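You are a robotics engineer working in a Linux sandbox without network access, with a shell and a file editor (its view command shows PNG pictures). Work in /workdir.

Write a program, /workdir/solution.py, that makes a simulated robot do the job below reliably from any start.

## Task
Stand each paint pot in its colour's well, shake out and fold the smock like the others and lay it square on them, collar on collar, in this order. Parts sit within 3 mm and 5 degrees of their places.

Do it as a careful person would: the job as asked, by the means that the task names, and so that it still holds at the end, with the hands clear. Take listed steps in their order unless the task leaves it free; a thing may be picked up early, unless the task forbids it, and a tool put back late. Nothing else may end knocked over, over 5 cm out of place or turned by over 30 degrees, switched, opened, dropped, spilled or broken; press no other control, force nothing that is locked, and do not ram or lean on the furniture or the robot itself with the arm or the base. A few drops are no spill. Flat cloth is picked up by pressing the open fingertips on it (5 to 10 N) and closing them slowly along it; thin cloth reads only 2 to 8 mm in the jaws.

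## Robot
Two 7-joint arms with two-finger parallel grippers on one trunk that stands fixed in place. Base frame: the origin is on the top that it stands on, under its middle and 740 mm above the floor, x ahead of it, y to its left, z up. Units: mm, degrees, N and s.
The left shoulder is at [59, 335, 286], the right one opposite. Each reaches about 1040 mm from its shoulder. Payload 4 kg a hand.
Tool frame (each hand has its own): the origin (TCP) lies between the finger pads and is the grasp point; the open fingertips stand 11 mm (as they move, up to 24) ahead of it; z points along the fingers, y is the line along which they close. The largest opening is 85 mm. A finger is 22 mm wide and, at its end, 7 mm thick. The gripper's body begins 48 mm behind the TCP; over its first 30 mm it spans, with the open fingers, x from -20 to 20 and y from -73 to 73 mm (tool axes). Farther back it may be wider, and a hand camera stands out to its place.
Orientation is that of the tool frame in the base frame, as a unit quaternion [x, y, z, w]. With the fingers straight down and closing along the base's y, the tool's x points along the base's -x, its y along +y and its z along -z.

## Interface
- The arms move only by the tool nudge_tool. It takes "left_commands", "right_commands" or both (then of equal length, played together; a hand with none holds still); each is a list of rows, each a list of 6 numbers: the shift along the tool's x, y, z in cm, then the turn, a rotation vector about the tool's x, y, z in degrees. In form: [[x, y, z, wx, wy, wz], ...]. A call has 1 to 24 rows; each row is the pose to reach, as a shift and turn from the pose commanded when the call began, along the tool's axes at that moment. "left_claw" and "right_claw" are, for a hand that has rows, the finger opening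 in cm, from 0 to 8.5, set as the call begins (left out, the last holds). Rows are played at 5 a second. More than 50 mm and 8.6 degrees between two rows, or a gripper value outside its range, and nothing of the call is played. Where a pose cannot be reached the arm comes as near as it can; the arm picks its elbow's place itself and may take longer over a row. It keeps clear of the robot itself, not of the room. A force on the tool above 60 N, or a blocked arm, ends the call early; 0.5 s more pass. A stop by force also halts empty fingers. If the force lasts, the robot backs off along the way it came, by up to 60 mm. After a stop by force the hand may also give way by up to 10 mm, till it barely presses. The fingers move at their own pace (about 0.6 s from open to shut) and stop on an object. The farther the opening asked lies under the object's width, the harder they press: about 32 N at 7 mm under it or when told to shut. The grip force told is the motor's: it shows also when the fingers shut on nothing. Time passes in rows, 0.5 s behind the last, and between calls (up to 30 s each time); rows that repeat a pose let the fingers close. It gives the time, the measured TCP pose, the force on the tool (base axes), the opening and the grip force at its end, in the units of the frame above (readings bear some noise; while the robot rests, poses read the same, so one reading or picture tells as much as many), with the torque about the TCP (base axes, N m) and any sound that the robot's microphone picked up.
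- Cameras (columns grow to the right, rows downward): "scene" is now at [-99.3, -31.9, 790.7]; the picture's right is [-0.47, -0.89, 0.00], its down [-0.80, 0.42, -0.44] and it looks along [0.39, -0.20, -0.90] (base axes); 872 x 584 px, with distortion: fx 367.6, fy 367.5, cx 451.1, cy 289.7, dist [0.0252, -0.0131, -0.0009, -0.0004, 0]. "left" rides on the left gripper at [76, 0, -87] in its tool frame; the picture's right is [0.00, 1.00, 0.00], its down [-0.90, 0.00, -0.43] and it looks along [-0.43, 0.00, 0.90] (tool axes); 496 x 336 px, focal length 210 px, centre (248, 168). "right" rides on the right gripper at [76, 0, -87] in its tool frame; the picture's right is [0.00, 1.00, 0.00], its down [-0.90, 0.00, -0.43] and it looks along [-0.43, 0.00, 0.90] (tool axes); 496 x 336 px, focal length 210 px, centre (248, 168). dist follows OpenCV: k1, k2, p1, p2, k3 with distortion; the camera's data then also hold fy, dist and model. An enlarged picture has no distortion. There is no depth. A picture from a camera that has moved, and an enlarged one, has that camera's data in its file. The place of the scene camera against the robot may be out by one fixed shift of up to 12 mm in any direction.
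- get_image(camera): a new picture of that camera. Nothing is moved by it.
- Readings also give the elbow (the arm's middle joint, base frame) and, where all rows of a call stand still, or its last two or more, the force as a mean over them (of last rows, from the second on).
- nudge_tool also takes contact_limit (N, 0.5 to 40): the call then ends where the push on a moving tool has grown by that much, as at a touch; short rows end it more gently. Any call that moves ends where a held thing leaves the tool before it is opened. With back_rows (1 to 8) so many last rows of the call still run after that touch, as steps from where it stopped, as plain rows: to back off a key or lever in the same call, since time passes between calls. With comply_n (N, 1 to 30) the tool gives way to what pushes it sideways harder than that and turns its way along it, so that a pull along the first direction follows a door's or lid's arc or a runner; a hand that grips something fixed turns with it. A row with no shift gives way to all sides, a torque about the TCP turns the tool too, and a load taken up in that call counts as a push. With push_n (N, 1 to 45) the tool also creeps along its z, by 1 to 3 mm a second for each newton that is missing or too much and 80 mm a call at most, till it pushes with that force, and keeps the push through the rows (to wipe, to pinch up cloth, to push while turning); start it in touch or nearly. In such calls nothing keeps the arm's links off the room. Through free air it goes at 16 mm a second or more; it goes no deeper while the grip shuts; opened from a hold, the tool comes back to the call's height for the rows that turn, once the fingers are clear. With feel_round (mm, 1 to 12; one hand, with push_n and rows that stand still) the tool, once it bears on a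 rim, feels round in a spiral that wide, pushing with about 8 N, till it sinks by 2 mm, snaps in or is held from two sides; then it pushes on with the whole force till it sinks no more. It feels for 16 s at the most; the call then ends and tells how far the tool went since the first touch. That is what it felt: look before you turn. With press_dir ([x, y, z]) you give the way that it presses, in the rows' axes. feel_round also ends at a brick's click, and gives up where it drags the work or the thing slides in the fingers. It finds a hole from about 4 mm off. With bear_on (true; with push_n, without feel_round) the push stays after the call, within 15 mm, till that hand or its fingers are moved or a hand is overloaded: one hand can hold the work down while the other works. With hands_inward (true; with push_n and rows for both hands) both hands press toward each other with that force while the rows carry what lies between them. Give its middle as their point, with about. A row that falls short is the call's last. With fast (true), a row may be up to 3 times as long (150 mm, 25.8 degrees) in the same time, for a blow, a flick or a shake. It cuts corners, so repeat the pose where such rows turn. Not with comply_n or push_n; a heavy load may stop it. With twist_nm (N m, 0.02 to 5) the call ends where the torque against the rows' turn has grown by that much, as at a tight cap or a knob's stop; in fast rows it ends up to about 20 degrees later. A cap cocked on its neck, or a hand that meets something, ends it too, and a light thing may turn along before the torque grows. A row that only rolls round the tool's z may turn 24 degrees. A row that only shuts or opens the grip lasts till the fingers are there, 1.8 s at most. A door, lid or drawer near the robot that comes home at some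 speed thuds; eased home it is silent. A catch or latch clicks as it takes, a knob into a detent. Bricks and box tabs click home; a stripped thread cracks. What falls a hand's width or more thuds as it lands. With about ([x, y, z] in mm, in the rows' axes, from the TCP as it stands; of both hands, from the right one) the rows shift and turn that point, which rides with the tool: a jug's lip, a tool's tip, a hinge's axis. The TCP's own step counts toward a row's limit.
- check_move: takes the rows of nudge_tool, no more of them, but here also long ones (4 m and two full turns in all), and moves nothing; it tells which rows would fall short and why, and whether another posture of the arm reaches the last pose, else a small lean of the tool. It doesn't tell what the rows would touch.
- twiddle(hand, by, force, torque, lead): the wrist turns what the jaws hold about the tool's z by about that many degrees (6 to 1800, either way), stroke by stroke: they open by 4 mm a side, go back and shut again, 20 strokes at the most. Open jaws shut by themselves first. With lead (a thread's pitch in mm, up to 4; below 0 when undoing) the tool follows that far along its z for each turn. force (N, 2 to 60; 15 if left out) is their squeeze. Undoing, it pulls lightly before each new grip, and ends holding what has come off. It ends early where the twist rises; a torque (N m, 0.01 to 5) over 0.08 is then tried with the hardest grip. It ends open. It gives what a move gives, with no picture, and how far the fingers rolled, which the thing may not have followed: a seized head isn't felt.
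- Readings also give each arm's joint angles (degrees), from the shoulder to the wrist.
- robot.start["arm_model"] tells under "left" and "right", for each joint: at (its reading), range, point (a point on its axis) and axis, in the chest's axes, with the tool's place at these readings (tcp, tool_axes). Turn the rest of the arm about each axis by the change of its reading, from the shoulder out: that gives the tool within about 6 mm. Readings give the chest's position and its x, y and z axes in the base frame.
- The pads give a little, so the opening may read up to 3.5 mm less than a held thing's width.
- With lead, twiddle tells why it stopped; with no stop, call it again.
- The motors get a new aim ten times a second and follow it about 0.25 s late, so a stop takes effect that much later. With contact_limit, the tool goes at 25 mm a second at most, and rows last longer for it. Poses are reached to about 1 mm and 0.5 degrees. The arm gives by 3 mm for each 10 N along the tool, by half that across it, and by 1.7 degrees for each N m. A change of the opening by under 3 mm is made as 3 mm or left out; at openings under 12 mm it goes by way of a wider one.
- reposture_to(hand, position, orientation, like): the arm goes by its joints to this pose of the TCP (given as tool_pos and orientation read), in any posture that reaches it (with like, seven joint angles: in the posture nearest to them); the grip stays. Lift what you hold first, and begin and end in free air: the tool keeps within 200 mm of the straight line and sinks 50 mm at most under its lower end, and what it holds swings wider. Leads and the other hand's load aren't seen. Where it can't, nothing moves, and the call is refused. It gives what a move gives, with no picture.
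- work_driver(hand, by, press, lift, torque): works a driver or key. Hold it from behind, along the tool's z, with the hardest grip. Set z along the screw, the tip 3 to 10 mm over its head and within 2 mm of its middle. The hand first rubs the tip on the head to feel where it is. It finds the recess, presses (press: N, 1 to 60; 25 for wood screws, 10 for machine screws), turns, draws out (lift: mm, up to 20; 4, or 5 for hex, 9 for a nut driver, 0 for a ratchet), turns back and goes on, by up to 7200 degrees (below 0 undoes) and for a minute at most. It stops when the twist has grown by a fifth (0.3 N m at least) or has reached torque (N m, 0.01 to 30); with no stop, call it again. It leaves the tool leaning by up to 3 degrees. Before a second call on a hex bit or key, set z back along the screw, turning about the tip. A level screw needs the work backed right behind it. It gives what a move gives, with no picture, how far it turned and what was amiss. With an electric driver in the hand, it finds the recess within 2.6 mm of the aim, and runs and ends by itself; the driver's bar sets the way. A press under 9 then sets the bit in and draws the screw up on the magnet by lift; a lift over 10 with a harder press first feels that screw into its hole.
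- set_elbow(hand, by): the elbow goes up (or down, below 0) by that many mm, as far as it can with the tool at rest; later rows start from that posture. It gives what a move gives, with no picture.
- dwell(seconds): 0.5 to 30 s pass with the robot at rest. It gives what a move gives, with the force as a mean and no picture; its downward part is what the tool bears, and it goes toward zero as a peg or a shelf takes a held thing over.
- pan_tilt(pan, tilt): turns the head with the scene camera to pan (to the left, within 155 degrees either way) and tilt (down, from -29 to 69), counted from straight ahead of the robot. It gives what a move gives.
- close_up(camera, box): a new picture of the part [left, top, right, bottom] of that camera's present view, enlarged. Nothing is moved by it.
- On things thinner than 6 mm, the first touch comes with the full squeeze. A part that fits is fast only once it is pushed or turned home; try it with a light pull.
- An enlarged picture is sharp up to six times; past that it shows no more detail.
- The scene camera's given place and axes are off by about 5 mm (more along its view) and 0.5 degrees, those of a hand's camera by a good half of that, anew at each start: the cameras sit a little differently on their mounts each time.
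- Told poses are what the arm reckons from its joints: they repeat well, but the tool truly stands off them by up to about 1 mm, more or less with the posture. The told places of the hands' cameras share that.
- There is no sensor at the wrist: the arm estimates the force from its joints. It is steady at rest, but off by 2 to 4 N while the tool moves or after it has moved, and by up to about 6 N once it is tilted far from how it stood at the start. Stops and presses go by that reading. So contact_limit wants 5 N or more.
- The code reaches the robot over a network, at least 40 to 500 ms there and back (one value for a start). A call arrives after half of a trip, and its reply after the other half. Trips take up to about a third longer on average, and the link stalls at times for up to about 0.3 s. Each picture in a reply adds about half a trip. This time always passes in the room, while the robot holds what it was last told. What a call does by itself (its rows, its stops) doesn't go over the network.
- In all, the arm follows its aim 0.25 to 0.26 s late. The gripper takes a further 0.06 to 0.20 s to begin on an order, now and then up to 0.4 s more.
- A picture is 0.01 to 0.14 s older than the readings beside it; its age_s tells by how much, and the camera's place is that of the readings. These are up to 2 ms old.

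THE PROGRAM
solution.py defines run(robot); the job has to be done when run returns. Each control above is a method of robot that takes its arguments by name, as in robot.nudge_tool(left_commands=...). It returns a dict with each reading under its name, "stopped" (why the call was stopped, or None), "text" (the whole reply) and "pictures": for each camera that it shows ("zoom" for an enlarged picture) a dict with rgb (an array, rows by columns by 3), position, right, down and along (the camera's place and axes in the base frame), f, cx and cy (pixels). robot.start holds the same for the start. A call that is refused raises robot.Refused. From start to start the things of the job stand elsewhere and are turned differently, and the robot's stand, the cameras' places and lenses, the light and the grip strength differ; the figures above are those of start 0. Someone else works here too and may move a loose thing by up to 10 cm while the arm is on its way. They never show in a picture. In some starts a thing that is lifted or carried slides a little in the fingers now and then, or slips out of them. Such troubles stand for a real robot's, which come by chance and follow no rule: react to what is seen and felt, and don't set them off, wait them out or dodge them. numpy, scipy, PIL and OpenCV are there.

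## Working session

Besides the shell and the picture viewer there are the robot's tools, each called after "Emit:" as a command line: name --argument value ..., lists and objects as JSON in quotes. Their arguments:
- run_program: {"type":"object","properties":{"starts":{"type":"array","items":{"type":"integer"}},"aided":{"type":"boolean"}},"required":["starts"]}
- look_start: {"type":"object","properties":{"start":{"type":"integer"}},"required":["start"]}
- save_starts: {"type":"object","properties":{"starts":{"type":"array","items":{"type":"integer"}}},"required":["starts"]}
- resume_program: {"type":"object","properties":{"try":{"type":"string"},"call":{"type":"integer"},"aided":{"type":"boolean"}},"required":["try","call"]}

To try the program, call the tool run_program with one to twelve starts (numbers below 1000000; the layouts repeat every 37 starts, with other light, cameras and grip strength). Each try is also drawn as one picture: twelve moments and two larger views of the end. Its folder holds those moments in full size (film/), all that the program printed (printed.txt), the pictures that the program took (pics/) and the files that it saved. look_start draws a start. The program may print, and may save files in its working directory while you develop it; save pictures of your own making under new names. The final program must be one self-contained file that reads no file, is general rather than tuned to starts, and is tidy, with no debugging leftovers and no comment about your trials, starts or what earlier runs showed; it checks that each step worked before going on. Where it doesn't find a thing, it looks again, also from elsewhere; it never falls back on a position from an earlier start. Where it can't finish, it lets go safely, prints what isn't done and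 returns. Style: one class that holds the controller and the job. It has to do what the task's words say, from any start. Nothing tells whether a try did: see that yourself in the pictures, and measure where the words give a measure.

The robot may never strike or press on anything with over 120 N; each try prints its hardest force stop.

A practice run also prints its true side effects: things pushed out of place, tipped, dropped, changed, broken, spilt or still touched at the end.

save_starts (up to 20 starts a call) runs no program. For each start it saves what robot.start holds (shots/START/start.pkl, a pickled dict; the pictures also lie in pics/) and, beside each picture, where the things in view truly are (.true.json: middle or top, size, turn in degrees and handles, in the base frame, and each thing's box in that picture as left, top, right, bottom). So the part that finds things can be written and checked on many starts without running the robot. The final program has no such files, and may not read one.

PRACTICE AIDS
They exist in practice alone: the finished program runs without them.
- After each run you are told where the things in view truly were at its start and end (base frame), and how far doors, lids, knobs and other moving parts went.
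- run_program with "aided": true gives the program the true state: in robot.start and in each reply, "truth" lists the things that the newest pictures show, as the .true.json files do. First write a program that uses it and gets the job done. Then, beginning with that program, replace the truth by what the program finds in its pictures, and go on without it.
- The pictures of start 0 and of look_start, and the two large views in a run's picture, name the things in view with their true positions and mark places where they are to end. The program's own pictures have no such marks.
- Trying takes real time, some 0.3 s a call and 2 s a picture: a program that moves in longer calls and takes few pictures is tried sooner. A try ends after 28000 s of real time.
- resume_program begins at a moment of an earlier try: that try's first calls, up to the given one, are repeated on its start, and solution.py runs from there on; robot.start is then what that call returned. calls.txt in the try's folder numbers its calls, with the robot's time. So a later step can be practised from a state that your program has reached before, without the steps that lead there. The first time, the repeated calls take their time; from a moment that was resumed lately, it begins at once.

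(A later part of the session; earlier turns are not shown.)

```bash
cd /workdir; cut -c1-300 runs/005_start1/printed.txt; ls runs/005_start1/pics
```

```text
[1] nudge_tool t=3.5 real=1.7 stopped=None L=[400.0, 199.9, 350.1] 85.3 F=[-0.2, 1.1, 0.4] R=[199.6, -760.3, 299.7] 85.3 F=[-0.6, 0.8, -0.2] pics=[]
[2] nudge_tool t=5.7 real=1.0 stopped=None L=[400.1, 199.8, 350.0] 85.3 F=[0.0, 1.6, 0.6] R=[91.2, -760.8, 201.4] 85.3 F=[-0.1, 1.2, -0.5] pics=[]
[3] nudge_tool t=7.7 real=3.7 stopped=None L=[400.1, 199.8, 350.1] 85.3 F=[0.0, 1.2, 0.8] R=[89.5, -759.8, 60.0] 70.5 F=[-0.7, 2.3, 0.0] pics=[]
[4] nudge_tool t=12.3 real=22.3 stopped=None L=[400.1, 199.8, 350.1] 85.3 F=[-0.3, 1.2, 0.6] R=[89.5, -759.3, 59.5] 7.5 F=[-0.4, 2.0, 1.1] pics=[]
[5] get_image t=None real=2.2 stopped=None L=None None F=None R=None None F=None pics=['right']
[6] nudge_tool t=14.8 real=9.4 stopped=None L=[400.1, 199.8, 350.0] 85.3 F=[-0.1, 1.5, 0.5] R=[91.0, -759.9, 300.0] 7.5 F=[-0.5, 0.5, -1.1] pics=[]
[7] get_image t=None real=2.0 stopped=None L=None None F=None R=None None F=None pics=['scene']
   TRUTH {'centre': [95.0, -760.0, 206.0], 'corners': [[175.0, -770.0, 157.0], [57.0, -679.0, 175.0], [26.0, -795.0, 124.0], [141.0, -864.0, 168.0]], 'top_z': 329.0, 'own_corners': [[106.0, -796.0, 106.0], [76.0, -765.0, 174.0], [115.0, -704.0, 101.0], [91.0, -847.0, 87.0]], 'lies_open': 0.13, 'neck
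[8] nudge_tool t=17.3 real=7.4 stopped=None L=[400.1, 199.8, 350.1] 85.3 F=[-0.2, 1.4, 0.7] R=[160.0, -758.4, 498.5] 7.5 F=[-0.6, 0.8, -0.8] pics=[]
[9] get_image t=None real=1.9 stopped=None L=None None F=None R=None None F=None pics=['scene']
   TRUTH {'centre': [163.0, -759.0, 405.0], 'corners': [[243.0, -770.0, 354.0], [122.0, -680.0, 373.0], [91.0, -795.0, 324.0], [211.0, -857.0, 365.0]], 'top_z': 527.0, 'own_corners': [[171.0, -792.0, 304.0], [142.0, -764.0, 373.0], [178.0, -706.0, 298.0], [161.0, -839.0, 286.0]], 'lies_open': 0.13, 
[10] nudge_tool t=18.6 real=3.2 stopped=None L=[400.1, 199.5, 350.1] 85.3 F=[-0.2, 1.5, 0.6] R=[183.9, -744.1, 508.9] 7.5 F=[-0.2, 1.3, -0.4] pics=[]
[11] nudge_tool t=20.3 real=5.8 stopped=None L=[400.1, 199.8, 350.0] 85.3 F=[-0.1, 1.3, 0.8] R=[268.2, -622.6, 538.3] 7.3 F=[-0.7, 1.4, -0.3] pics=[]
[12] pan_tilt t=21.8 real=4.3 stopped=None L=[400.1, 199.8, 350.1] 85.3 F=[-0.2, 1.3, 0.5] R=[267.9, -623.1, 538.4] 7.3 F=[-0.7, 1.4, -0.3] pics=[]
[13] get_image t=None real=1.8 stopped=None L=None None F=None R=None None F=None pics=['scene']
   TRUTH {'centre': [271.0, -623.0, 443.0], 'corners': [[364.0, -667.0, 403.0], [345.0, -591.0, 394.0], [198.0, -575.0, 412.0], [227.0, -697.0, 356.0]], 'top_z': 566.0, 'own_corners': [[291.0, -645.0, 341.0], [256.0, -638.0, 410.0], [258.0, -576.0, 335.0], [313.0, -688.0, 325.0]], 'lies_open': 0.12,
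[14] close_up t=None real=2.7 stopped=None L=None None F=None R=None None F=None pics=['zoom']
[15] nudge_tool t=27.7 real=14.5 stopped=stopped in row 2 (left hand): the arm was blocked (upper arm on something outside); the commanded pose is now the measured one L=[401.2, 191.2, 352.5] 85.3 F=[1.1, 1.4, -0.4] R=[268.1, -622.9, 538.4] 7.3 F=[-1.1, 1.3, -0.2] pics=[]
[16] get_image t=None real=1.6 stopped=None L=None None F=None R=None None F=None pics=['left']
   TRUTH {'centre': [272.0, -622.0, 443.0], 'corners': [[364.0, -661.0, 402.0], [347.0, -591.0, 395.0], [200.0, -573.0, 411.0], [229.0, -694.0, 355.0]], 'top_z': 566.0, 'own_corners': [[292.0, -643.0, 341.0], [257.0, -636.0, 410.0], [262.0, -573.0, 336.0], [314.0, -680.0, 324.0]], 'lies_open': 0.12,
000_left.json
000_left.png
000_right.json
000_right.png
000_scene.json
000_scene.png
007_right.json
007_right.png
009_scene.json
009_scene.png
011_scene.json
011_scene.png
015_scene.json
015_scene.png
016_zoom.json
016_zoom.png
019_left.json
019_left.png
```

View /workdir/runs/005_start1/film.png

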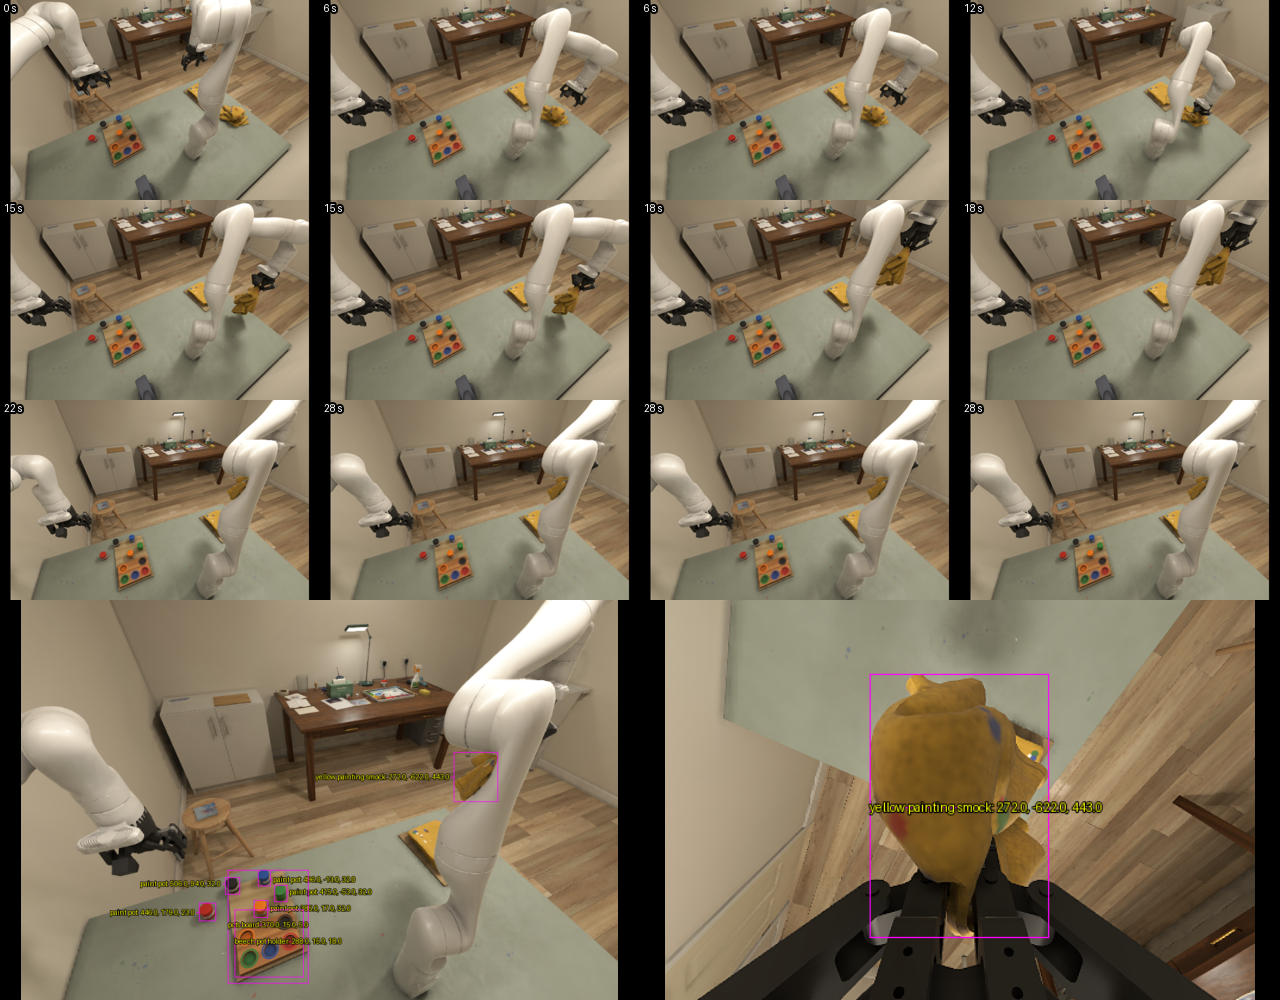

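```bash
cd /workdir; cat > dev/geo.py <<'EOF'
import numpy as np, cv2, pickle
def project(p, X):
    X = np.asarray(X, float); d = X - p['position']
    x, y, z = d@p['right'], d@p['down'], d@p['along']
    z = np.where(z > 1, z, np.nan); x, y = x/z, y/z
    if 'dist' in p:
        k1, k2, p1, p2, k3 = p['dist']; r2 = x*x+y*y
        g = 1+k1*r2+k2*r2**2+k3*r2**3
        x, y = np.where(r2 < 3, x*g+2*p1*x*y+p2*(r2+2*x*x), np.nan), y*g+p1*(r2+2*y*y)+2*p2*x*y
    return np.stack([p['cx']+p['f']*x, p['cy']+p.get('fy', p['f'])*y], -1)
def ortho(p, x0, x1, y0, y1, res, z=0):
    """rows: x decreasing; cols: y decreasing"""
    xs = np.arange(x1, x0, -res); ys = np.arange(y1, y0, -res)
    X = np.stack([*np.meshgrid(xs, ys, indexing='ij'), np.full((len(xs), len(ys)), z)], -1)
    uv = np.nan_to_num(project(p, X), nan=-10).astype(np.float32)
    return cv2.remap(p['rgb'], uv[..., 0], uv[..., 1], cv2.INTER_LINEAR)
def grid(im, x1, y1, res, step=100):
    im = im.copy()
    for x in range(int(x1//step*step), int(x1-im.shape[0]*res), -step):
        r = int((x1-x)/res); cv2.line(im, (0, r), (im.shape[1], r), (255, 255, 255), 1); cv2.putText(im, str(x), (2, r-2), 0, .4, (255, 0, 0))
    for y in range(int(y1//step*step), int(y1-im.shape[1]*res), -step):
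        c = int((y1-y)/res); cv2.line(im, (c, 0), (c, im.shape[0]), (255, 255, 255), 1); cv2.putText(im, str(y), (c+2, 12), 0, .4, (255, 0, 0))
    return im
EOF
python3 -c "
import sys; sys.path.insert(0,'dev')
from geo import *
ims=[]
for s in [1,8,6,20]:
    p=pickle.load(open(f'shots/{s}/start.pkl','rb'))['pictures']['scene']
    ims.append(grid(ortho(p,-500,1100,-1100,1000,2.4),1100,1000,2.4,200))
cv2.imwrite('dev/v.jpg',np.vstack([np.hstack(ims[:2]),np.hstack(ims[2:])])[...,::-1])
"
```

```text
(no output)
```

View /workdir/dev/v.jpg

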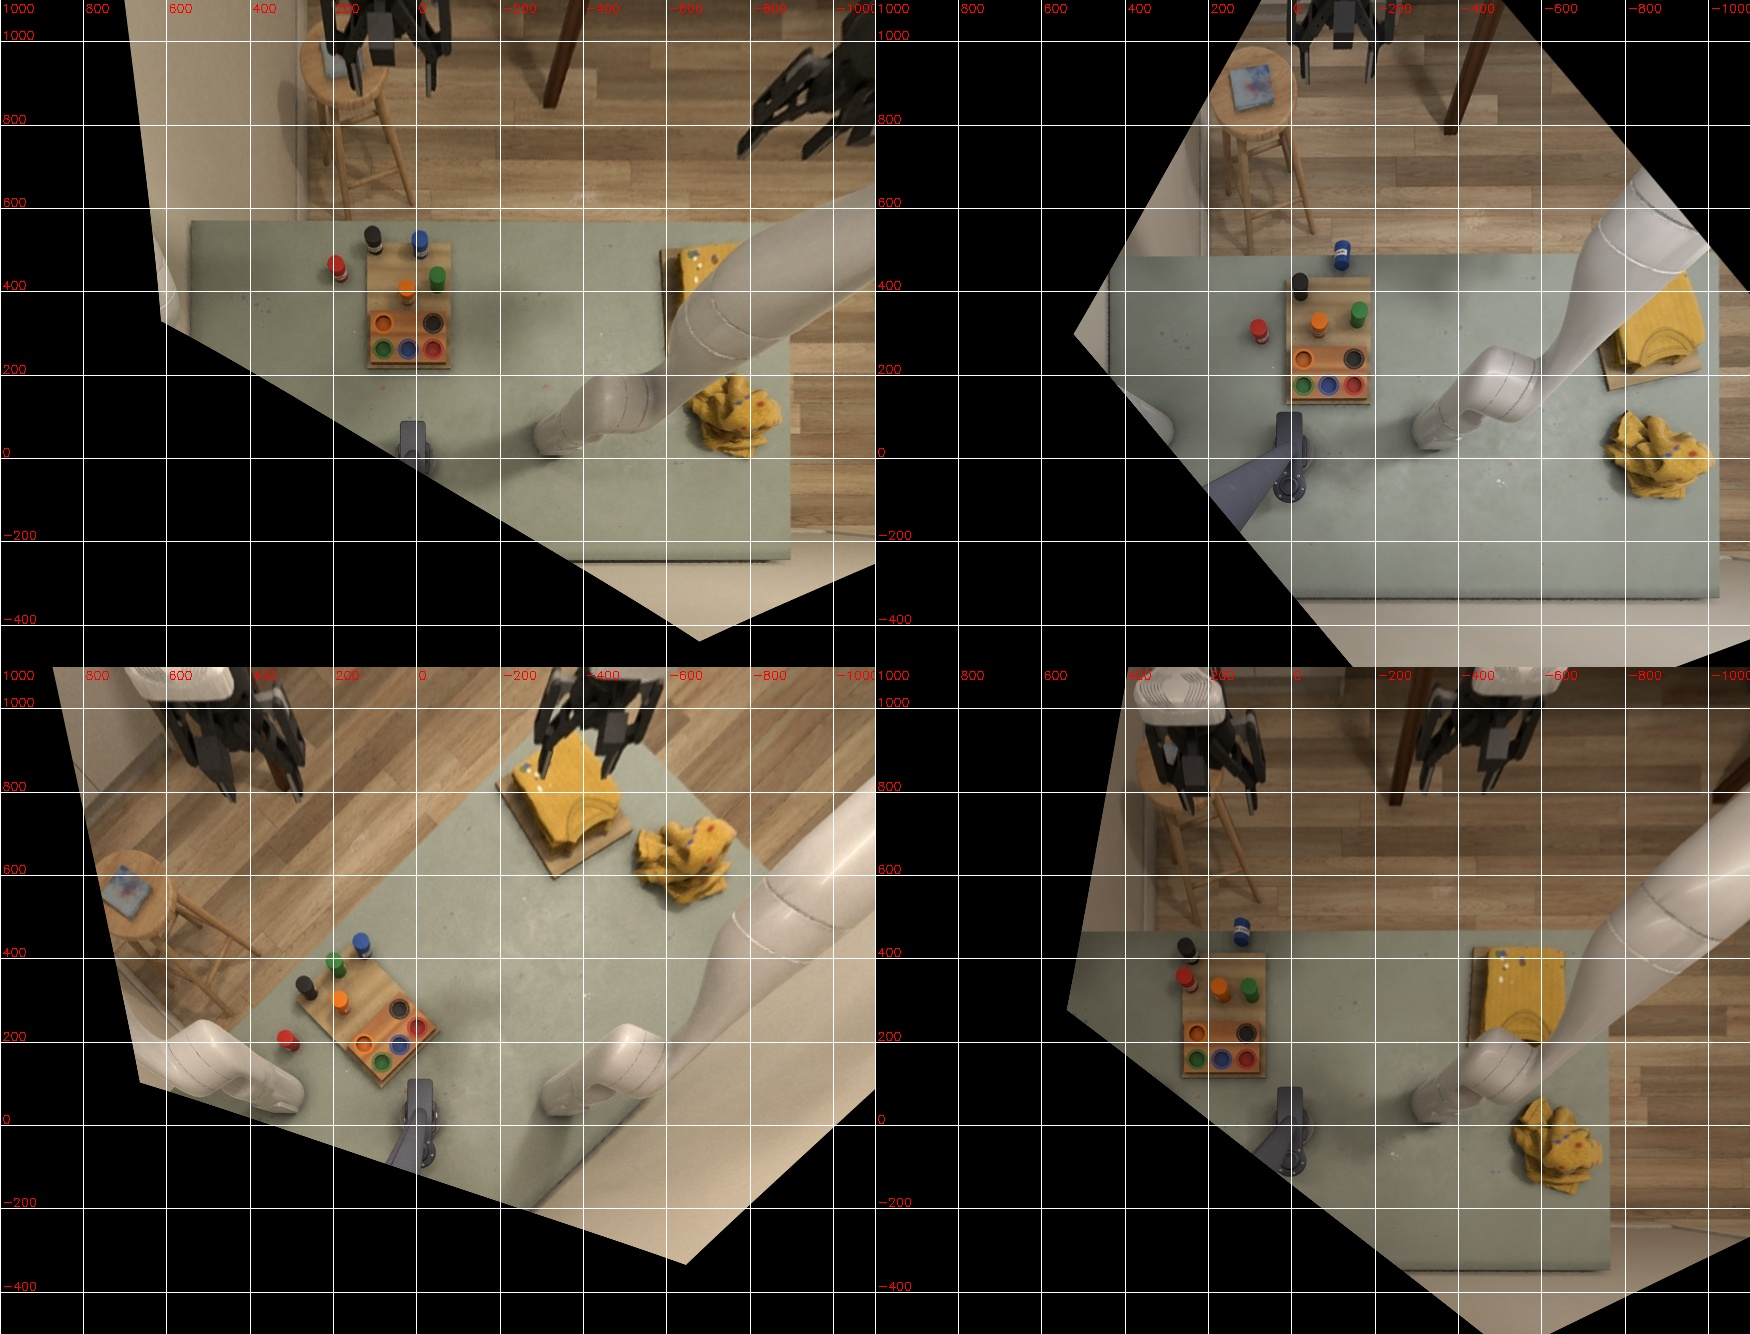

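```bash
cd /workdir; cat > dev/base.py <<'EOF'
import time, pickle
import numpy as np, cv2
from scipy.spatial.transform import Rotation as Rot

DOWN = np.diag([1., -1, -1])
def rz(a): return Rot.from_euler('z', a, degrees=True).as_matrix()
def ry(a): return Rot.from_euler('y', a, degrees=True).as_matrix()
def rx(a): return Rot.from_euler('x', a, degrees=True).as_matrix()
def hand_frame(yaw=0, pitch=0, spin=0):
    """yaw: heading of the camera side; pitch>0: fingers swing toward that heading; spin: about the fingers (ccw from above)."""
    return rz(yaw) @ ry(-pitch) @ rz(spin) @ DOWN

class Arm:
    def __init__(s, m, chest):
        s.q0 = np.radians(m['at']); s.lim = np.radians(m['range'])
        s.pt = np.array(m['point'])+chest; s.ax = np.array(m['axis']); s.ax /= np.linalg.norm(s.ax, axis=1)[:, None]
        s.tcp = np.array(m['tcp'])+chest; s.R = Rot.from_matrix(np.array(m['tool_axes']).T).as_matrix()
    def fk(s, q):
        R = np.eye(3); t = np.zeros(3); P = []; A = []
        for p, a, d in zip(s.pt, s.ax, q-s.q0):
            P.append(R@p+t); A.append(R@a)
            r = cv2.Rodrigues(a*d)[0]; t = t+R@(p-r@p); R = R@r
        return R@s.tcp+t, R@s.R, np.array(P), np.array(A)
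    def ik(s, p, R, q, it=30, pull=0.):
        q = q.copy()
        for i in range(it):
            pc, Rc, P, A = s.fk(q)
            e = np.r_[(p-pc)/300, cv2.Rodrigues(R@Rc.T)[0].ravel()]
            J = np.vstack([np.cross(A, pc-P).T/300, A.T])
            Ji = J.T@np.linalg.inv(J@J.T+1e-4*np.eye(6))
            d = Ji@e
            if pull: d += (np.eye(7)-Ji@J)@(np.array([0, 0, -q[2], 0, 0, 0, 0])*pull)
            d *= min(1, .3/max(1e-9, abs(d).max()))
            q = np.clip(q+d, s.lim[:, 0], s.lim[:, 1])
            if abs(d).max() < 1e-4: break
        pc, Rc, P, A = s.fk(q)
        return q, np.linalg.norm(p-pc)+300*np.linalg.norm(cv2.Rodrigues(R@Rc.T)[0])
    def natural(s, p, R):
        """Elbow-up posture with the least wrist turn."""
        best = None
        for j7 in (0, 1.5, -1.5):
            w = p-R[:, 2]*310-s.pt[0]
            q = np.array([np.arctan2(w[1], w[0])*s.ax[0][2], .5, 0, 1.4, 0, 1.0, j7])
            q, e = s.ik(p, R, q, 60, 1.)
            if best is None or e < best[1]-1: best = (q, e)
            if e < 1: break
        return best

class Base:
    def __init__(s, robot):
        s.r = robot; s.last = robot.start; s.n = 0; s.t0 = time.time(); s.tr = None
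        am = robot.start.get('arm_model') or pickle.load(open('/workdir/shots/1/start.pkl', 'rb'))['arm_model']
        s.arm = {h: Arm(am[h], np.array([0, 0, 285.7])) for h in ('left', 'right')}
    def pose(s, h):
        return np.array(s.last[h+'_tool_pos'], float), Rot.from_quat(s.last[h+'_orientation']).as_matrix()
    def call(s, name, **k):
        t = time.time()
        o = getattr(s.r, name)(**k)
        if o.get('truth'): s.tr = o['truth']
        s.n += 1
        msg = f'[{s.n}] {name} real={time.time()-t:.1f}'
        if 'left_tool_pos' in o:
            s.last = o
            msg += f' t={o["t"]} {o["stopped"] or ""}'
            for h in ('left', 'right'):
                if h+'_commands' in k or k.get('hand') == h:
                    msg += f'\n      {h[0].upper()} {o[h+"_tool_pos"]} w={o[h+"_grip_width"]} F={o[h+"_wrist_force"]} q={[round(x) for x in o[h+"_joint angles"]]} el={[round(x) for x in o[h+"_elbow"]]}'
            extra = [l for l in o['text'].split('\n') if l.split(':')[0] not in o and l != o['stopped']]
            if extra: msg += '\n      ' + ' | '.join(extra)
        print(msg, flush=True)
        return o
    def play(s, paths, claws=None, **k):
        n = len(next(iter(paths.values())))
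        for i in range(0, n, 24):
            a = dict(k)
            for h, path in paths.items():
                p0, R0 = s.pose(h)
                a[h+'_commands'] = [list(map(float, np.r_[R0.T@(p-p0)/10, Rot.from_matrix(R0.T@R).as_rotvec(degrees=True)])) for p, R in path[i:i+24]]
                if claws and h in claws and i == 0: a[h+'_claw'] = claws[h]/10
            o = s.call('nudge_tool', **a)
            if o['stopped']: break
        return o
    def go(s, left=None, right=None, step=40, turn=7, claws=None, hold=0, **k):
        ways = {h: (w if isinstance(w, list) else [w]) for h, w in (('left', left), ('right', right)) if w is not None}
        cur = {h: s.pose(h) for h in ways}
        paths = {h: [] for h in ways}
        for j in range(len(next(iter(ways.values())))):
            tg = {h: (np.array(w[j][0], float) if w[j][0] is not None else cur[h][0], w[j][1] if w[j][1] is not None else cur[h][1]) for h, w in ways.items()}
            rv = {h: Rot.from_matrix(cur[h][1].T@tg[h][1]).as_rotvec() for h in ways}
            n = max(1, *[int(np.ceil(max(np.linalg.norm(tg[h][0]-cur[h][0])/step, np.degrees(np.linalg.norm(rv[h]))/turn))) for h in ways])
            for h in ways:
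                paths[h] += [(cur[h][0]+(tg[h][0]-cur[h][0])*i/n, cur[h][1]@Rot.from_rotvec(rv[h]*i/n).as_matrix()) for i in range(1, n+1)]
            cur = tg
        for h in ways: paths[h] += [paths[h][-1]]*hold
        return s.play(paths, claws, **k)
    def posture(s, h, p, R):
        q, e = s.arm[h].natural(np.array(p, float), R)
        print('   natural', np.degrees(q).round(), round(e, 1))
        return s.call('reposture_to', hand=h, position=list(map(float, p)), orientation=Rot.from_matrix(R).as_quat().tolist(), like=np.degrees(q).tolist())
    def pinch(s, h, force=7, rows=3):
        s.call('nudge_tool', **{h+'_commands': [[0]*6]*rows, 'push_n': force})
        return s.call('nudge_tool', **{h+'_commands': [[0]*6]*rows, 'push_n': force, h+'_claw': 0})
    def pic(s, cam, name=None, box=None):
        o = s.call('get_image', camera=cam) if box is None else s.call('close_up', camera=cam, box=box)
        p = o['pictures']['zoom' if box else cam]
        if name:
            pickle.dump(dict(p, truth=o.get('truth'), state={k: v for k, v in s.last.items() if k != 'pictures'}), open(name+'.pkl', 'wb'))
            cv2.imwrite(name+'.png', p['rgb'][..., ::-1])
        return p
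    def truth(s, show=True):
        for t in (s.tr or []):
            if 'painting' in t['name']:
                if show: print('   TRUTH', {k: (np.array(v).astype(int).tolist() if k != 'lies_open' else v) for k, v in t.items() if k not in ('name', 'corners')})
                return t
EOF
cat > dev/t.py <<'EOF'
import sys; sys.path.insert(0,'dev')
from base import *
d=pickle.load(open('shots/1/start.pkl','rb'))
A={h:Arm(d['arm_model'][h],np.array(d['chest position'])) for h in('left','right')}
print(A['left'].pt, A['left'].fk(np.zeros(7))[2].round(), A['left'].fk(np.zeros(7))[0].round())
q=np.radians(d['left_joint angles'])
p0,R0,_,_=A['left'].fk(q)
R1=hand_frame(180,25.5); p1=np.array([330,60,230.])
rv=Rot.from_matrix(R0.T@R1).as_rotvec()
for i in range(1,11): q,e=A['left'].ik(p0+(p1-p0)*i/10,R0@Rot.from_rotvec(rv*i/10).as_matrix(),q)
print(np.degrees(q).round(1),e,'real [29.8, 29.6, -6.0, 87.8, -11.6, 84.2, 147.8]')
q=np.radians(d['right_joint angles'])
p0,R0,_,_=A['right'].fk(q)
p1=np.array([330,-700,260.]);rv=Rot.from_matrix(R0.T@R1).as_rotvec()
for i in range(1,11): q,e=A['right'].ik(p0+(p1-p0)*i/10,R0@Rot.from_rotvec(rv*i/10).as_matrix(),q)
print(np.degrees(q).round(1),e,'real [-22.0, 39.1, 39.6, 71.6, -2.3, 90.8, -121.9]')
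for pitch in (0,30,45,60,90):
    print('pitch',pitch)
    for z in (900,800,700,600,500,400,300,200,100,20):
        print('%4d'%z,''.join('#' if A['right'].natural(np.array([60+r,-330,z]),hand_frame(0,pitch))[1]<2 else '.' for r in range(100,1100,50)))
EOF
python3 dev/t.py
```

```text
[[ 59.9 330.  157.4]
 [ 63.2 334.3 285.7]
 [146.4 278.6 470.9]
 [221.7 213.  656.1]
 [378.3  76.4 673.6]
 [459.9   9.4 682.4]
 [459.9   8.8 515. ]] [[  60.  330.  157.]
 [  60.  335.  286.]
 [  60.  342.  496.]
 [  60.  335.  706.]
 [  60.  329.  915.]
 [  60.  329. 1021.]
 [  60.  329. 1188.]] [  60.  329. 1330.]
[ 29.6  29.5  -6.2  87.7 -11.5  84.1 147.8] 1.0017764261554436e-07 real [29.8, 29.6, -6.0, 87.8, -11.6, 84.2, 147.8]
[ -22.2   39.    39.3   71.6   -2.2   90.8 -122.1] 8.957768964954659e-08 real [-22.0, 39.1, 39.6, 71.6, -2.3, 90.8, -121.9]
pitch 0
 900 ....................
 800 ....................
 700 ....................
 600 ....................
 500 ########............
 400 ##########..........
 300 ############........
 200 ############........
 100 ...##########.......
  20 ...##########.......
pitch 30
 900 ....................
 800 ....................
 700 ....##..............
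 600 ..#########.........
 500 ..###########.......
 400 ..############......
 300 #.#############.....
 200 .....###########....
 100 ......##########....
  20 ......##########....
pitch 45
 900 ....................
 800 ....................
 700 ..########..........
 600 ...##########.......
 500 ..#############.....
 400 ...#############....
 300 ....#############...
 200 .......##########...
 100 ........##########..
  20 ........##########..
pitch 60
 900 ....................
 800 ....######..........
 700 ....#########.......
 600 .##############.....
 500 ...##############...
 400 ....##############..
 300 .......###########..
 200 .........#########..
 100 .........##########.
  20 ........##########..
pitch 90
 900 .....########.......
 800 ....###########.....
 700 ....#############...
 600 .....#############..
 500 .......############.
 400 .........##########.
 300 ..........#########.
 200 .........##########.
 100 ..........#########.
  20 ..##......########..
```

```bash
cd /workdir; cat > dev/e3.py <<'EOF'
def run(robot):
    b = Base(robot)
    b.posture('left', [380, 200, 380], hand_frame(-20))
    b.posture('right', [300, -650, 300], hand_frame(-45))
    R = hand_frame(-45)
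    b.go(right=([165, -690, 120], hand_frame(-45, 25)))
    b.pic('right', 'cuff')
    b.go(right=[([192, -700, 120], R), ([192, -700, 45], R)], claws={'right': 35})
    b.pinch('right', 7, 8)
    b.pic('right', 'pinched'); b.truth()
    b.go(right=[([192, -700, 400], R), ([350, -700, 700], hand_frame(-45, 60)), ([560, -250, 780], hand_frame(10, 75))])
    b.call('pan_tilt', pan=-15, tilt=30)
    b.pic('scene', 'hang'); b.truth()
    b.pic('scene', 'hangz', [220, 40, 720, 540])
EOF
cat dev/base.py dev/e3.py > solution.py
```

```text
(no output)
```

Emit:
run_program --starts '[1]' --aided true

```text
start 1: the program ran to its end; ended at 38 s after 13 calls; force stops 0; side effects: smock is still touched; picture: runs/006_start1/film.png
truly, at the start (base frame, mm): paint pot middle [446.0, 179.0, 23.0], turned -34.0 degrees; paint pot middle [496.0, -13.0, 32.0], turned -17.0 degrees; paint pot middle [415.0, -53.0, 32.0], turned 100.0 degrees; paint pot middle [506.0, 94.0, 32.0], turned -109.0 degrees; paint pot middle [385.0, 17.0, 32.0], turned -74.0 degrees; yellow painting smock middle [110.0, -748.0, 32.0], its own corners (two of the hem, then the upper outer ends) [[105.0, -827.0, 1.0], [105.0, -754.0, 1.0], [214.0, -711.0, 1.0], [27.0, -793.0, 1.0]], the middle of its top edge [142.0, -668.0, 5.0], 21% lying open; folded smock middle [384.0, -702.0, 40.0], turned 95.0 degrees; pots board middle [370.0, 15.0, 5.0], turned 90.0 degrees; folded smock middle [371.0, -709.0, 19.0], turned 92.0 degrees; beech pot holder middle [288.0, 15.0, 18.0], turned 90.0 degrees; smock board middle [379.0, -707.0, 5.0], turned 93.0 degrees
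truly, at the end (base frame, mm): paint pot middle [446.0, 179.0, 23.0], turned -34.0 degrees; paint pot middle [496.0, -13.0, 32.0], turned -17.0 degrees; paint pot middle [415.0, -53.0, 32.0], turned 100.0 degrees; paint pot middle [506.0, 94.0, 32.0], turned -109.0 degrees; paint pot middle [385.0, 17.0, 32.0], turned -74.0 degrees; yellow painting smock middle [595.0, -244.0, 541.0], its own corners (two of the hem, then the upper outer ends) [[544.0, -248.0, 319.0], [627.0, -238.0, 479.0], [590.0, -244.0, 791.0], [663.0, -234.0, 343.0]], the middle of its top edge [561.0, -307.0, 567.0], 10% lying open; beech pot holder middle [288.0, 15.0, 18.0], turned 90.0 degrees; pots board middle [370.0, 15.0, 5.0], turned 90.0 degrees
   natural [22.  4.  0. 89.  0. 87. -2.] 0.0
[1] reposture_to real=3.1 t=8.0 
      L [379.9, 200.1, 380.0] w=85.3 F=[0.5, 0.3, -0.5] q=[26, 4, 5, 89, -1, 87, -1] el=[90, 321, 705]
   natural [-53.  13.  -0.  92.   0.  74.   8.] 0.0
[2] reposture_to real=3.8 t=16.5 
      R [300.0, -650.3, 300.1] w=85.3 F=[-0.3, 2.0, -0.5] q=[-52, 14, 2, 92, 0, 74, 9] el=[117, -410, 695]
[3] nudge_tool real=1.5 t=18.7 
      R [165.5, -690.9, 119.1] w=85.3 F=[0.0, 1.5, 0.2] q=[-114, 23, -34, 135, -31, 7, 70] el=[-12, -473, 675]
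[4] get_image real=0.5
[5] nudge_tool real=2.1 t=21.1 
      R [192.7, -699.7, 45.8] w=35.6 F=[-1.2, 0.8, 1.1] q=[-67, 35, 4, 116, -5, 29, 30] el=[148, -554, 631]
[6] nudge_tool real=7.2 t=23.4 
      R [192.3, -699.8, 27.8] w=35.6 F=[-1.3, 0.4, 2.6] q=[-68, 37, 4, 117, -5, 26, 30] el=[152, -568, 620]
[7] nudge_tool real=16.5 t=27.5 
      R [192.2, -700.9, 28.4] w=5.2 F=[-3.4, 0.1, 7.2] q=[-68, 37, 4, 117, -5, 25, 30] el=[151, -568, 621]
[8] get_image real=1.4
   TRUTH {'centre': [114, -745, 29], 'top_z': 105, 'own_corners': [[105, -827, 2], [108, -749, 2], [205, -713, 4], [27, -793, 1]], 'lies_open': 0.2, 'neck': [142, -666, 4]}
[9] nudge_tool real=17.7 t=33.3 
      R [429.7, -531.3, 730.3] w=4.7 F=[0.3, 1.2, -0.3] q=[-53, -17, -6, 74, -26, 61, 20] el=[-19, -235, 688]
[10] nudge_tool real=7.5 t=35.7 
      R [561.4, -249.6, 779.7] w=4.4 F=[0.7, 0.4, -1.3] q=[-41, -10, -33, 67, -27, 48, 18] el=[-2, -284, 699]
[11] pan_tilt real=3.9 t=37.2 
[12] get_image real=1.8
   TRUTH {'centre': [580, -265, 541], 'top_z': 806, 'own_corners': [[505, -286, 326], [606, -263, 476], [590, -244, 791], [634, -273, 339]], 'lies_open': 0.1, 'neck': [552, -324, 574]}
[13] close_up real=2.1
```

```bash
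cd /workdir; cat > dev/mont.py <<'EOF'
import sys, cv2, numpy as np
def mont(files, cols, W=1800, out='/workdir/dev/v.jpg'):
    w = W//cols; ims = []
    for f in files:
        im = cv2.imread(f) if isinstance(f, str) else f
        if im is None: continue
        im = cv2.resize(im, (w, int(im.shape[0]*w/im.shape[1])), interpolation=cv2.INTER_AREA if im.shape[1] > w else cv2.INTER_CUBIC)
        if isinstance(f, str): cv2.putText(im, f.split('/')[-1][:-4], (4, 16), 0, .55, (255, 0, 255), 2)
        ims.append(im)
    rows = []
    for i in range(0, len(ims), cols):
        r = ims[i:i+cols]; h = max(x.shape[0] for x in r)
        r = [np.pad(x, ((0, h-x.shape[0]), (0, 0), (0, 0))) for x in r]+[np.zeros((h, w, 3), np.uint8)]*(cols-len(r))
        rows.append(np.hstack(r))
    cv2.imwrite(out, np.vstack(rows), [cv2.IMWRITE_JPEG_QUALITY, 88])
if __name__ == '__main__':
    mont(sys.argv[3:], int(sys.argv[1]), int(sys.argv[2]))
EOF
cd runs/006_start1; python3 ../../dev/mont.py 2 1500 cuff.png pinched.png hang.png hangz.png
```

```text
(no output)
```

View /workdir/dev/v.jpg

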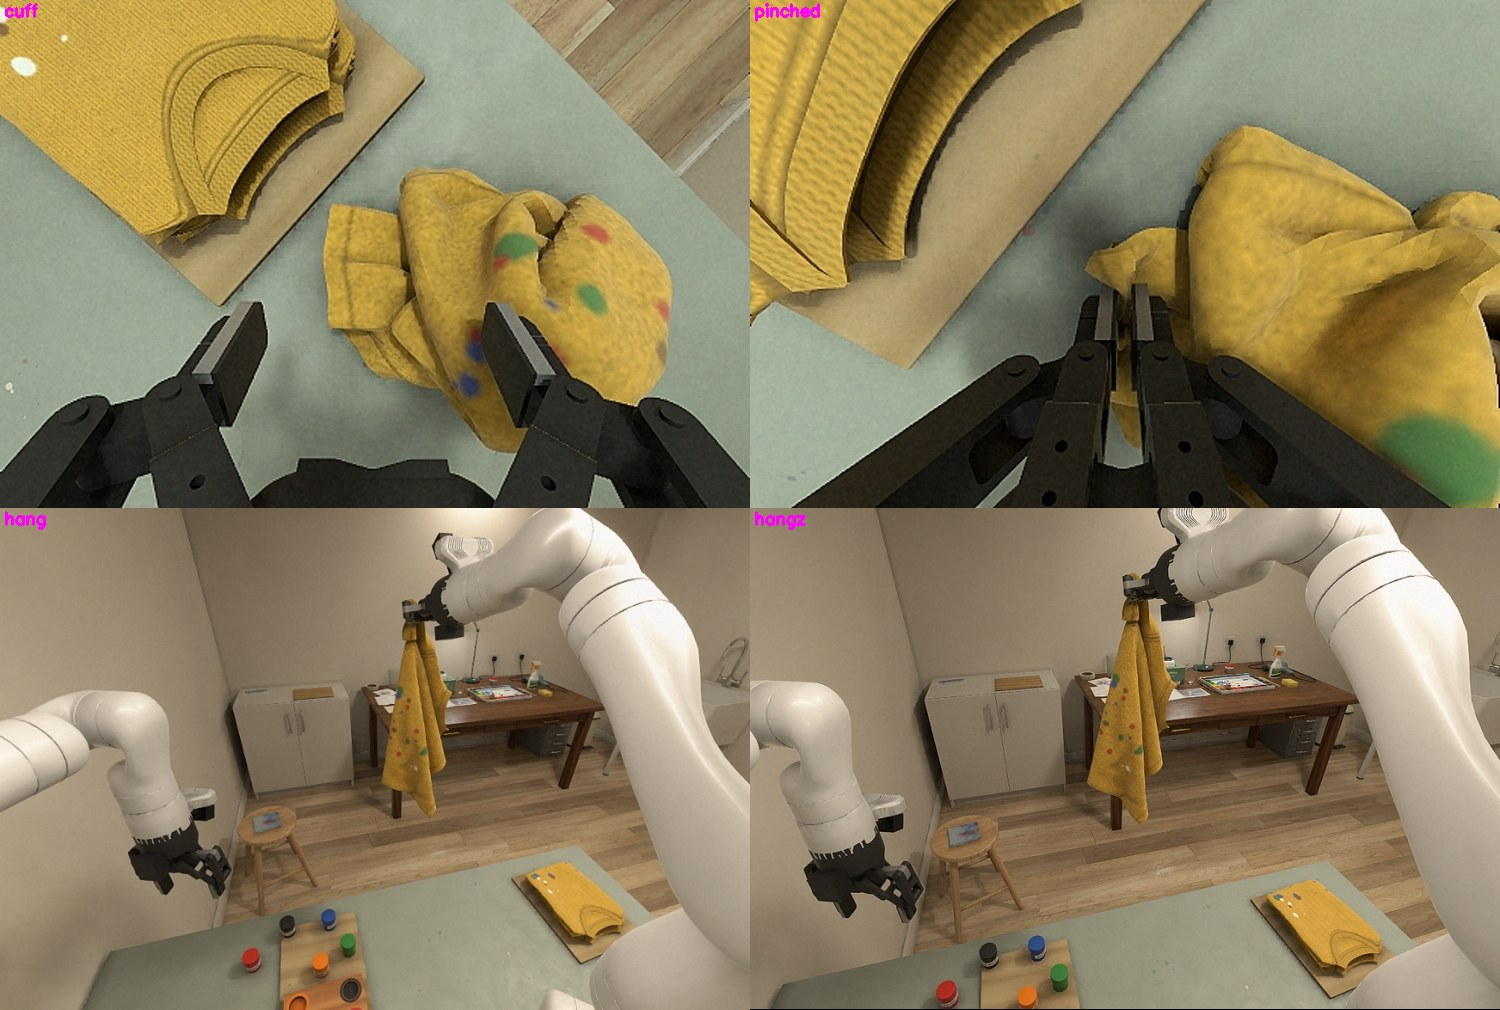

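```bash
cd /workdir; cat > dev/e4.py <<'EOF'
def run(robot):
    b = Base(robot)
    b.call('dwell', seconds=2)
    b.pic('scene'); b.truth()
    b.go(right=([620, -150, 800], hand_frame(20, 75)))
    b.posture('left', [560, 80, 400], hand_frame(-50, 60))
    b.pic('left', 'l1'); t = b.truth()
    c = np.array(t['own_corners'][3]); c0 = np.array(t['own_corners'][0])
    print(c, c0)
    b.pic('scene', 's1', [330, 90, 630, 400])
EOF
cat dev/base.py dev/e4.py > solution.py
```

```text
(no output)
```

Emit:
resume_program --try "006_start1" --call 11 --aided true

```text
start 1: the program ran to its end; ended at 48 s after 6 calls; force stops 0; side effects: smock is still touched; picture: runs/007_start1/film.png
truly, at the start (base frame, mm): paint pot middle [446.0, 179.0, 23.0], turned -34.0 degrees; paint pot middle [496.0, -13.0, 32.0], turned -17.0 degrees; paint pot middle [415.0, -53.0, 32.0], turned 100.0 degrees; paint pot middle [506.0, 94.0, 32.0], turned -109.0 degrees; paint pot middle [385.0, 17.0, 32.0], turned -74.0 degrees; yellow painting smock middle [110.0, -748.0, 32.0], its own corners (two of the hem, then the upper outer ends) [[105.0, -827.0, 1.0], [105.0, -754.0, 1.0], [214.0, -711.0, 1.0], [27.0, -793.0, 1.0]], the middle of its top edge [142.0, -668.0, 5.0], 21% lying open; folded smock middle [384.0, -702.0, 40.0], turned 95.0 degrees; pots board middle [370.0, 15.0, 5.0], turned 90.0 degrees; folded smock middle [371.0, -709.0, 19.0], turned 92.0 degrees; beech pot holder middle [288.0, 15.0, 18.0], turned 90.0 degrees; smock board middle [379.0, -707.0, 5.0], turned 93.0 degrees
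truly, at the end (base frame, mm): paint pot middle [446.0, 179.0, 23.0], turned -34.0 degrees; paint pot middle [496.0, -13.0, 32.0], turned -17.0 degrees; paint pot middle [415.0, -53.0, 32.0], turned 100.0 degrees; paint pot middle [506.0, 94.0, 32.0], turned -109.0 degrees; paint pot middle [385.0, 17.0, 32.0], turned -74.0 degrees; yellow painting smock middle [648.0, -148.0, 561.0], its own corners (two of the hem, then the upper outer ends) [[590.0, -169.0, 342.0], [677.0, -139.0, 498.0], [649.0, -139.0, 812.0], [709.0, -136.0, 361.0]], the middle of its top edge [625.0, -213.0, 590.0], 9% lying open; pots board middle [370.0, 15.0, 5.0], turned 90.0 degrees
[1] dwell real=6.7 t=39.9 
[2] get_image real=2.4
   TRUTH {'centre': [591, -250, 541], 'top_z': 806, 'own_corners': [[533, -261, 321], [621, -245, 477], [590, -244, 791], [655, -246, 342]], 'lies_open': 0.1, 'neck': [558, -312, 569]}
[3] nudge_tool real=4.3 t=41.7 
      R [620.3, -149.8, 799.4] w=4.4 F=[1.0, 0.6, -2.2] q=[-26, 8, -54, 51, 12, 49, -4] el=[103, -360, 703]
   natural [  8.   7.  -0. 111. -77.  37.  98.] 0.0
[4] reposture_to real=13.1 t=47.6 
      L [559.9, 79.8, 399.3] w=85.3 F=[-0.7, 2.5, -0.4] q=[10, 7, 2, 111, -76, 37, 98] el=[114, 326, 703]
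[5] get_image real=1.3
   TRUTH {'centre': [649, -147, 561], 'top_z': 827, 'own_corners': [[592, -167, 342], [677, -138, 498], [649, -139, 812], [710, -135, 362]], 'lies_open': 0.1, 'neck': [625, -213, 589]}
[ 710. -135.  362.] [ 592. -167.  342.]
[6] close_up real=2.4
```

```bash
cd /workdir/runs/007_start1; python3 ../../dev/mont.py 2 1600 l1.png s1.png
```

```text
(no output)
```

View /workdir/dev/v.jpg

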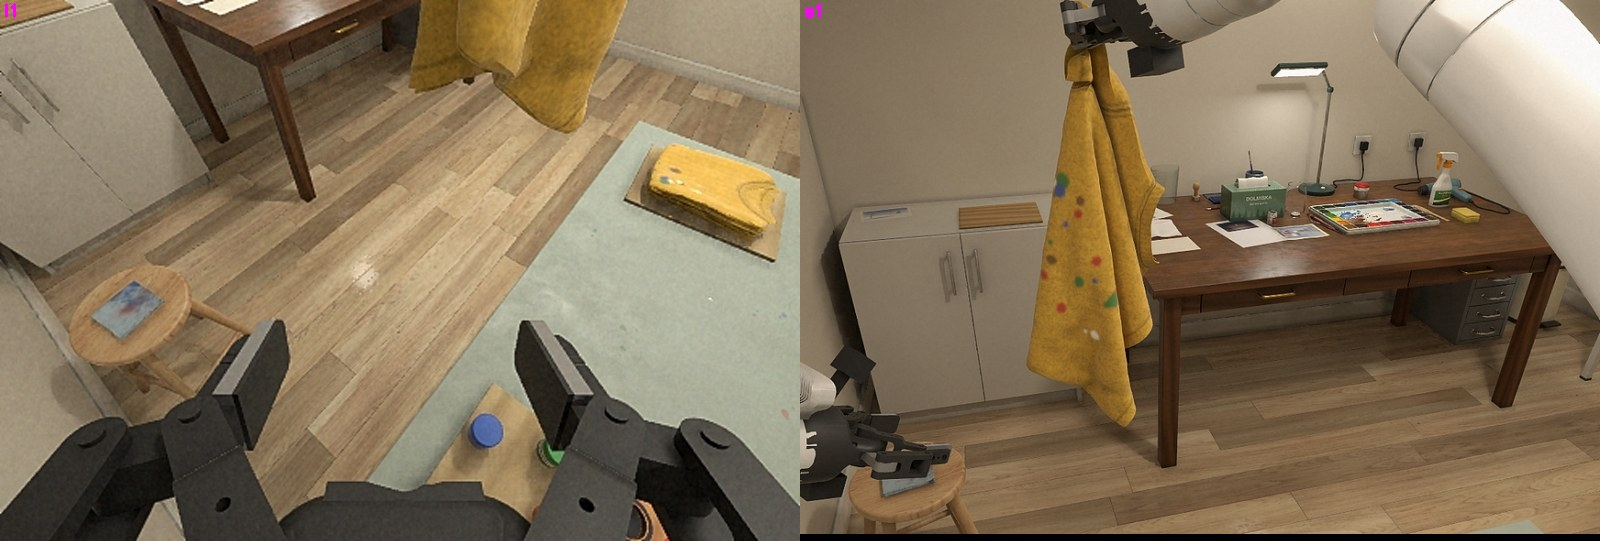

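```bash
cd /workdir; cat > dev/e5.py <<'EOF'
def run(robot):
    b = Base(robot)
    R = hand_frame(-60, 70)
    c = np.array([705, -133, 372.])
    b.go(left=(c-R[:, 2]*110, R))
    b.pic('left', 'l1'); b.truth()
    b.go(left=(c, R), step=25)
    b.go(left=(None, None), claws={'left': 0}, hold=3)
    b.pic('left', 'l2'); b.truth()
    b.go(left=[([660, -40, 480], hand_frame(-50, 60)), ([600, 60, 520], hand_frame(-40, 50))], right=[([620, -300, 640], hand_frame(20, 65)), ([600, -340, 520], hand_frame(20, 50))])
    b.pic('scene', 's1', [200, 60, 700, 400]); b.truth()
EOF
cat dev/base.py dev/e5.py > solution.py
```

```text
(no output)
```

Emit:
resume_program --try "007_start1" --call 15 --aided true

```text
start 1: the program ran to its end; ended at 58 s after 7 calls; force stops 0; side effects: smock is still touched; picture: runs/008_start1/film.png
truly, at the start (base frame, mm): paint pot middle [446.0, 179.0, 23.0], turned -34.0 degrees; paint pot middle [496.0, -13.0, 32.0], turned -17.0 degrees; paint pot middle [415.0, -53.0, 32.0], turned 100.0 degrees; paint pot middle [506.0, 94.0, 32.0], turned -109.0 degrees; paint pot middle [385.0, 17.0, 32.0], turned -74.0 degrees; yellow painting smock middle [110.0, -748.0, 32.0], its own corners (two of the hem, then the upper outer ends) [[105.0, -827.0, 1.0], [105.0, -754.0, 1.0], [214.0, -711.0, 1.0], [27.0, -793.0, 1.0]], the middle of its top edge [142.0, -668.0, 5.0], 21% lying open; folded smock middle [384.0, -702.0, 40.0], turned 95.0 degrees; pots board middle [370.0, 15.0, 5.0], turned 90.0 degrees; folded smock middle [371.0, -709.0, 19.0], turned 92.0 degrees; beech pot holder middle [288.0, 15.0, 18.0], turned 90.0 degrees; smock board middle [379.0, -707.0, 5.0], turned 93.0 degrees
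truly, at the end (base frame, mm): paint pot middle [446.0, 179.0, 23.0], turned -34.0 degrees; paint pot middle [496.0, -13.0, 32.0], turned -17.0 degrees; paint pot middle [415.0, -53.0, 32.0], turned 100.0 degrees; paint pot middle [506.0, 94.0, 32.0], turned -109.0 degrees; paint pot middle [385.0, 17.0, 32.0], turned -74.0 degrees; yellow painting smock middle [606.0, -145.0, 427.0], its own corners (two of the hem, then the upper outer ends) [[592.0, 18.0, 246.0], [585.0, -285.0, 216.0], [630.0, -328.0, 518.0], [606.0, 54.0, 504.0]], the middle of its top edge [610.0, -144.0, 420.0], 15% lying open
[1] nudge_tool real=4.3 t=49.1 
      L [653.4, -44.5, 410.5] w=85.3 F=[-1.8, 3.5, -1.6] q=[11, 27, -6, 92, -90, 39, 111] el=[246, 300, 662]
[2] get_image real=1.0
   TRUTH {'centre': [648, -148, 561], 'top_z': 827, 'own_corners': [[589, -168, 342], [677, -139, 498], [648, -139, 812], [709, -135, 361]], 'lies_open': 0.09, 'neck': [625, -213, 589]}
[3] nudge_tool real=5.2 t=51.1 
      L [704.8, -132.1, 371.8] w=85.3 F=[-0.9, 3.3, -2.1] q=[19, 39, -7, 78, -90, 32, 108] el=[310, 252, 615]
[4] nudge_tool real=9.6 t=54.2 
      L [704.6, -132.0, 372.2] w=2.9 F=[-0.5, 3.4, -1.8] q=[19, 38, -7, 78, -89, 31, 108] el=[309, 251, 616]
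[5] get_image real=1.7
   TRUTH {'centre': [652, -150, 561], 'top_z': 827, 'own_corners': [[595, -156, 340], [690, -144, 500], [648, -139, 812], [710, -145, 361]], 'lies_open': 0.09, 'neck': [621, -211, 589]}
[6] nudge_tool real=13.8 t=57.4 
      L [599.5, 60.6, 519.2] w=2.9 F=[-0.6, 0.9, -2.2] q=[35, 9, 21, 79, -29, 49, 34] el=[117, 298, 702]
      R [600.2, -339.8, 520.3] w=4.4 F=[1.3, 1.6, -0.5] q=[-56, 5, -43, 84, -29, 52, 44] el=[71, -358, 706]
[7] close_up real=2.2
   TRUTH {'centre': [605, -145, 427], 'top_z': 551, 'own_corners': [[590, 18, 246], [594, -284, 216], [630, -328, 518], [606, 54, 504]], 'lies_open': 0.15, 'neck': [607, -144, 420]}
```

```bash
cd /workdir; cat runs/007_start1/calls.txt; cd runs/008_start1 && python3 ../../dev/mont.py 2 1600 l1.png l2.png s1.png
```

```text
1 8.0 s reposture_to
2 16.5 s reposture_to
3 18.7 s nudge_tool
4 18.9 s get_image
5 21.1 s nudge_tool
6 23.4 s nudge_tool
7 27.5 s nudge_tool
8 27.7 s get_image
9 33.3 s nudge_tool
10 35.7 s nudge_tool
11 37.2 s pan_tilt
12 39.9 s dwell
13 40.1 s get_image
14 41.7 s nudge_tool
15 47.6 s reposture_to
16 47.8 s get_image
17 48.1 s close_up
```

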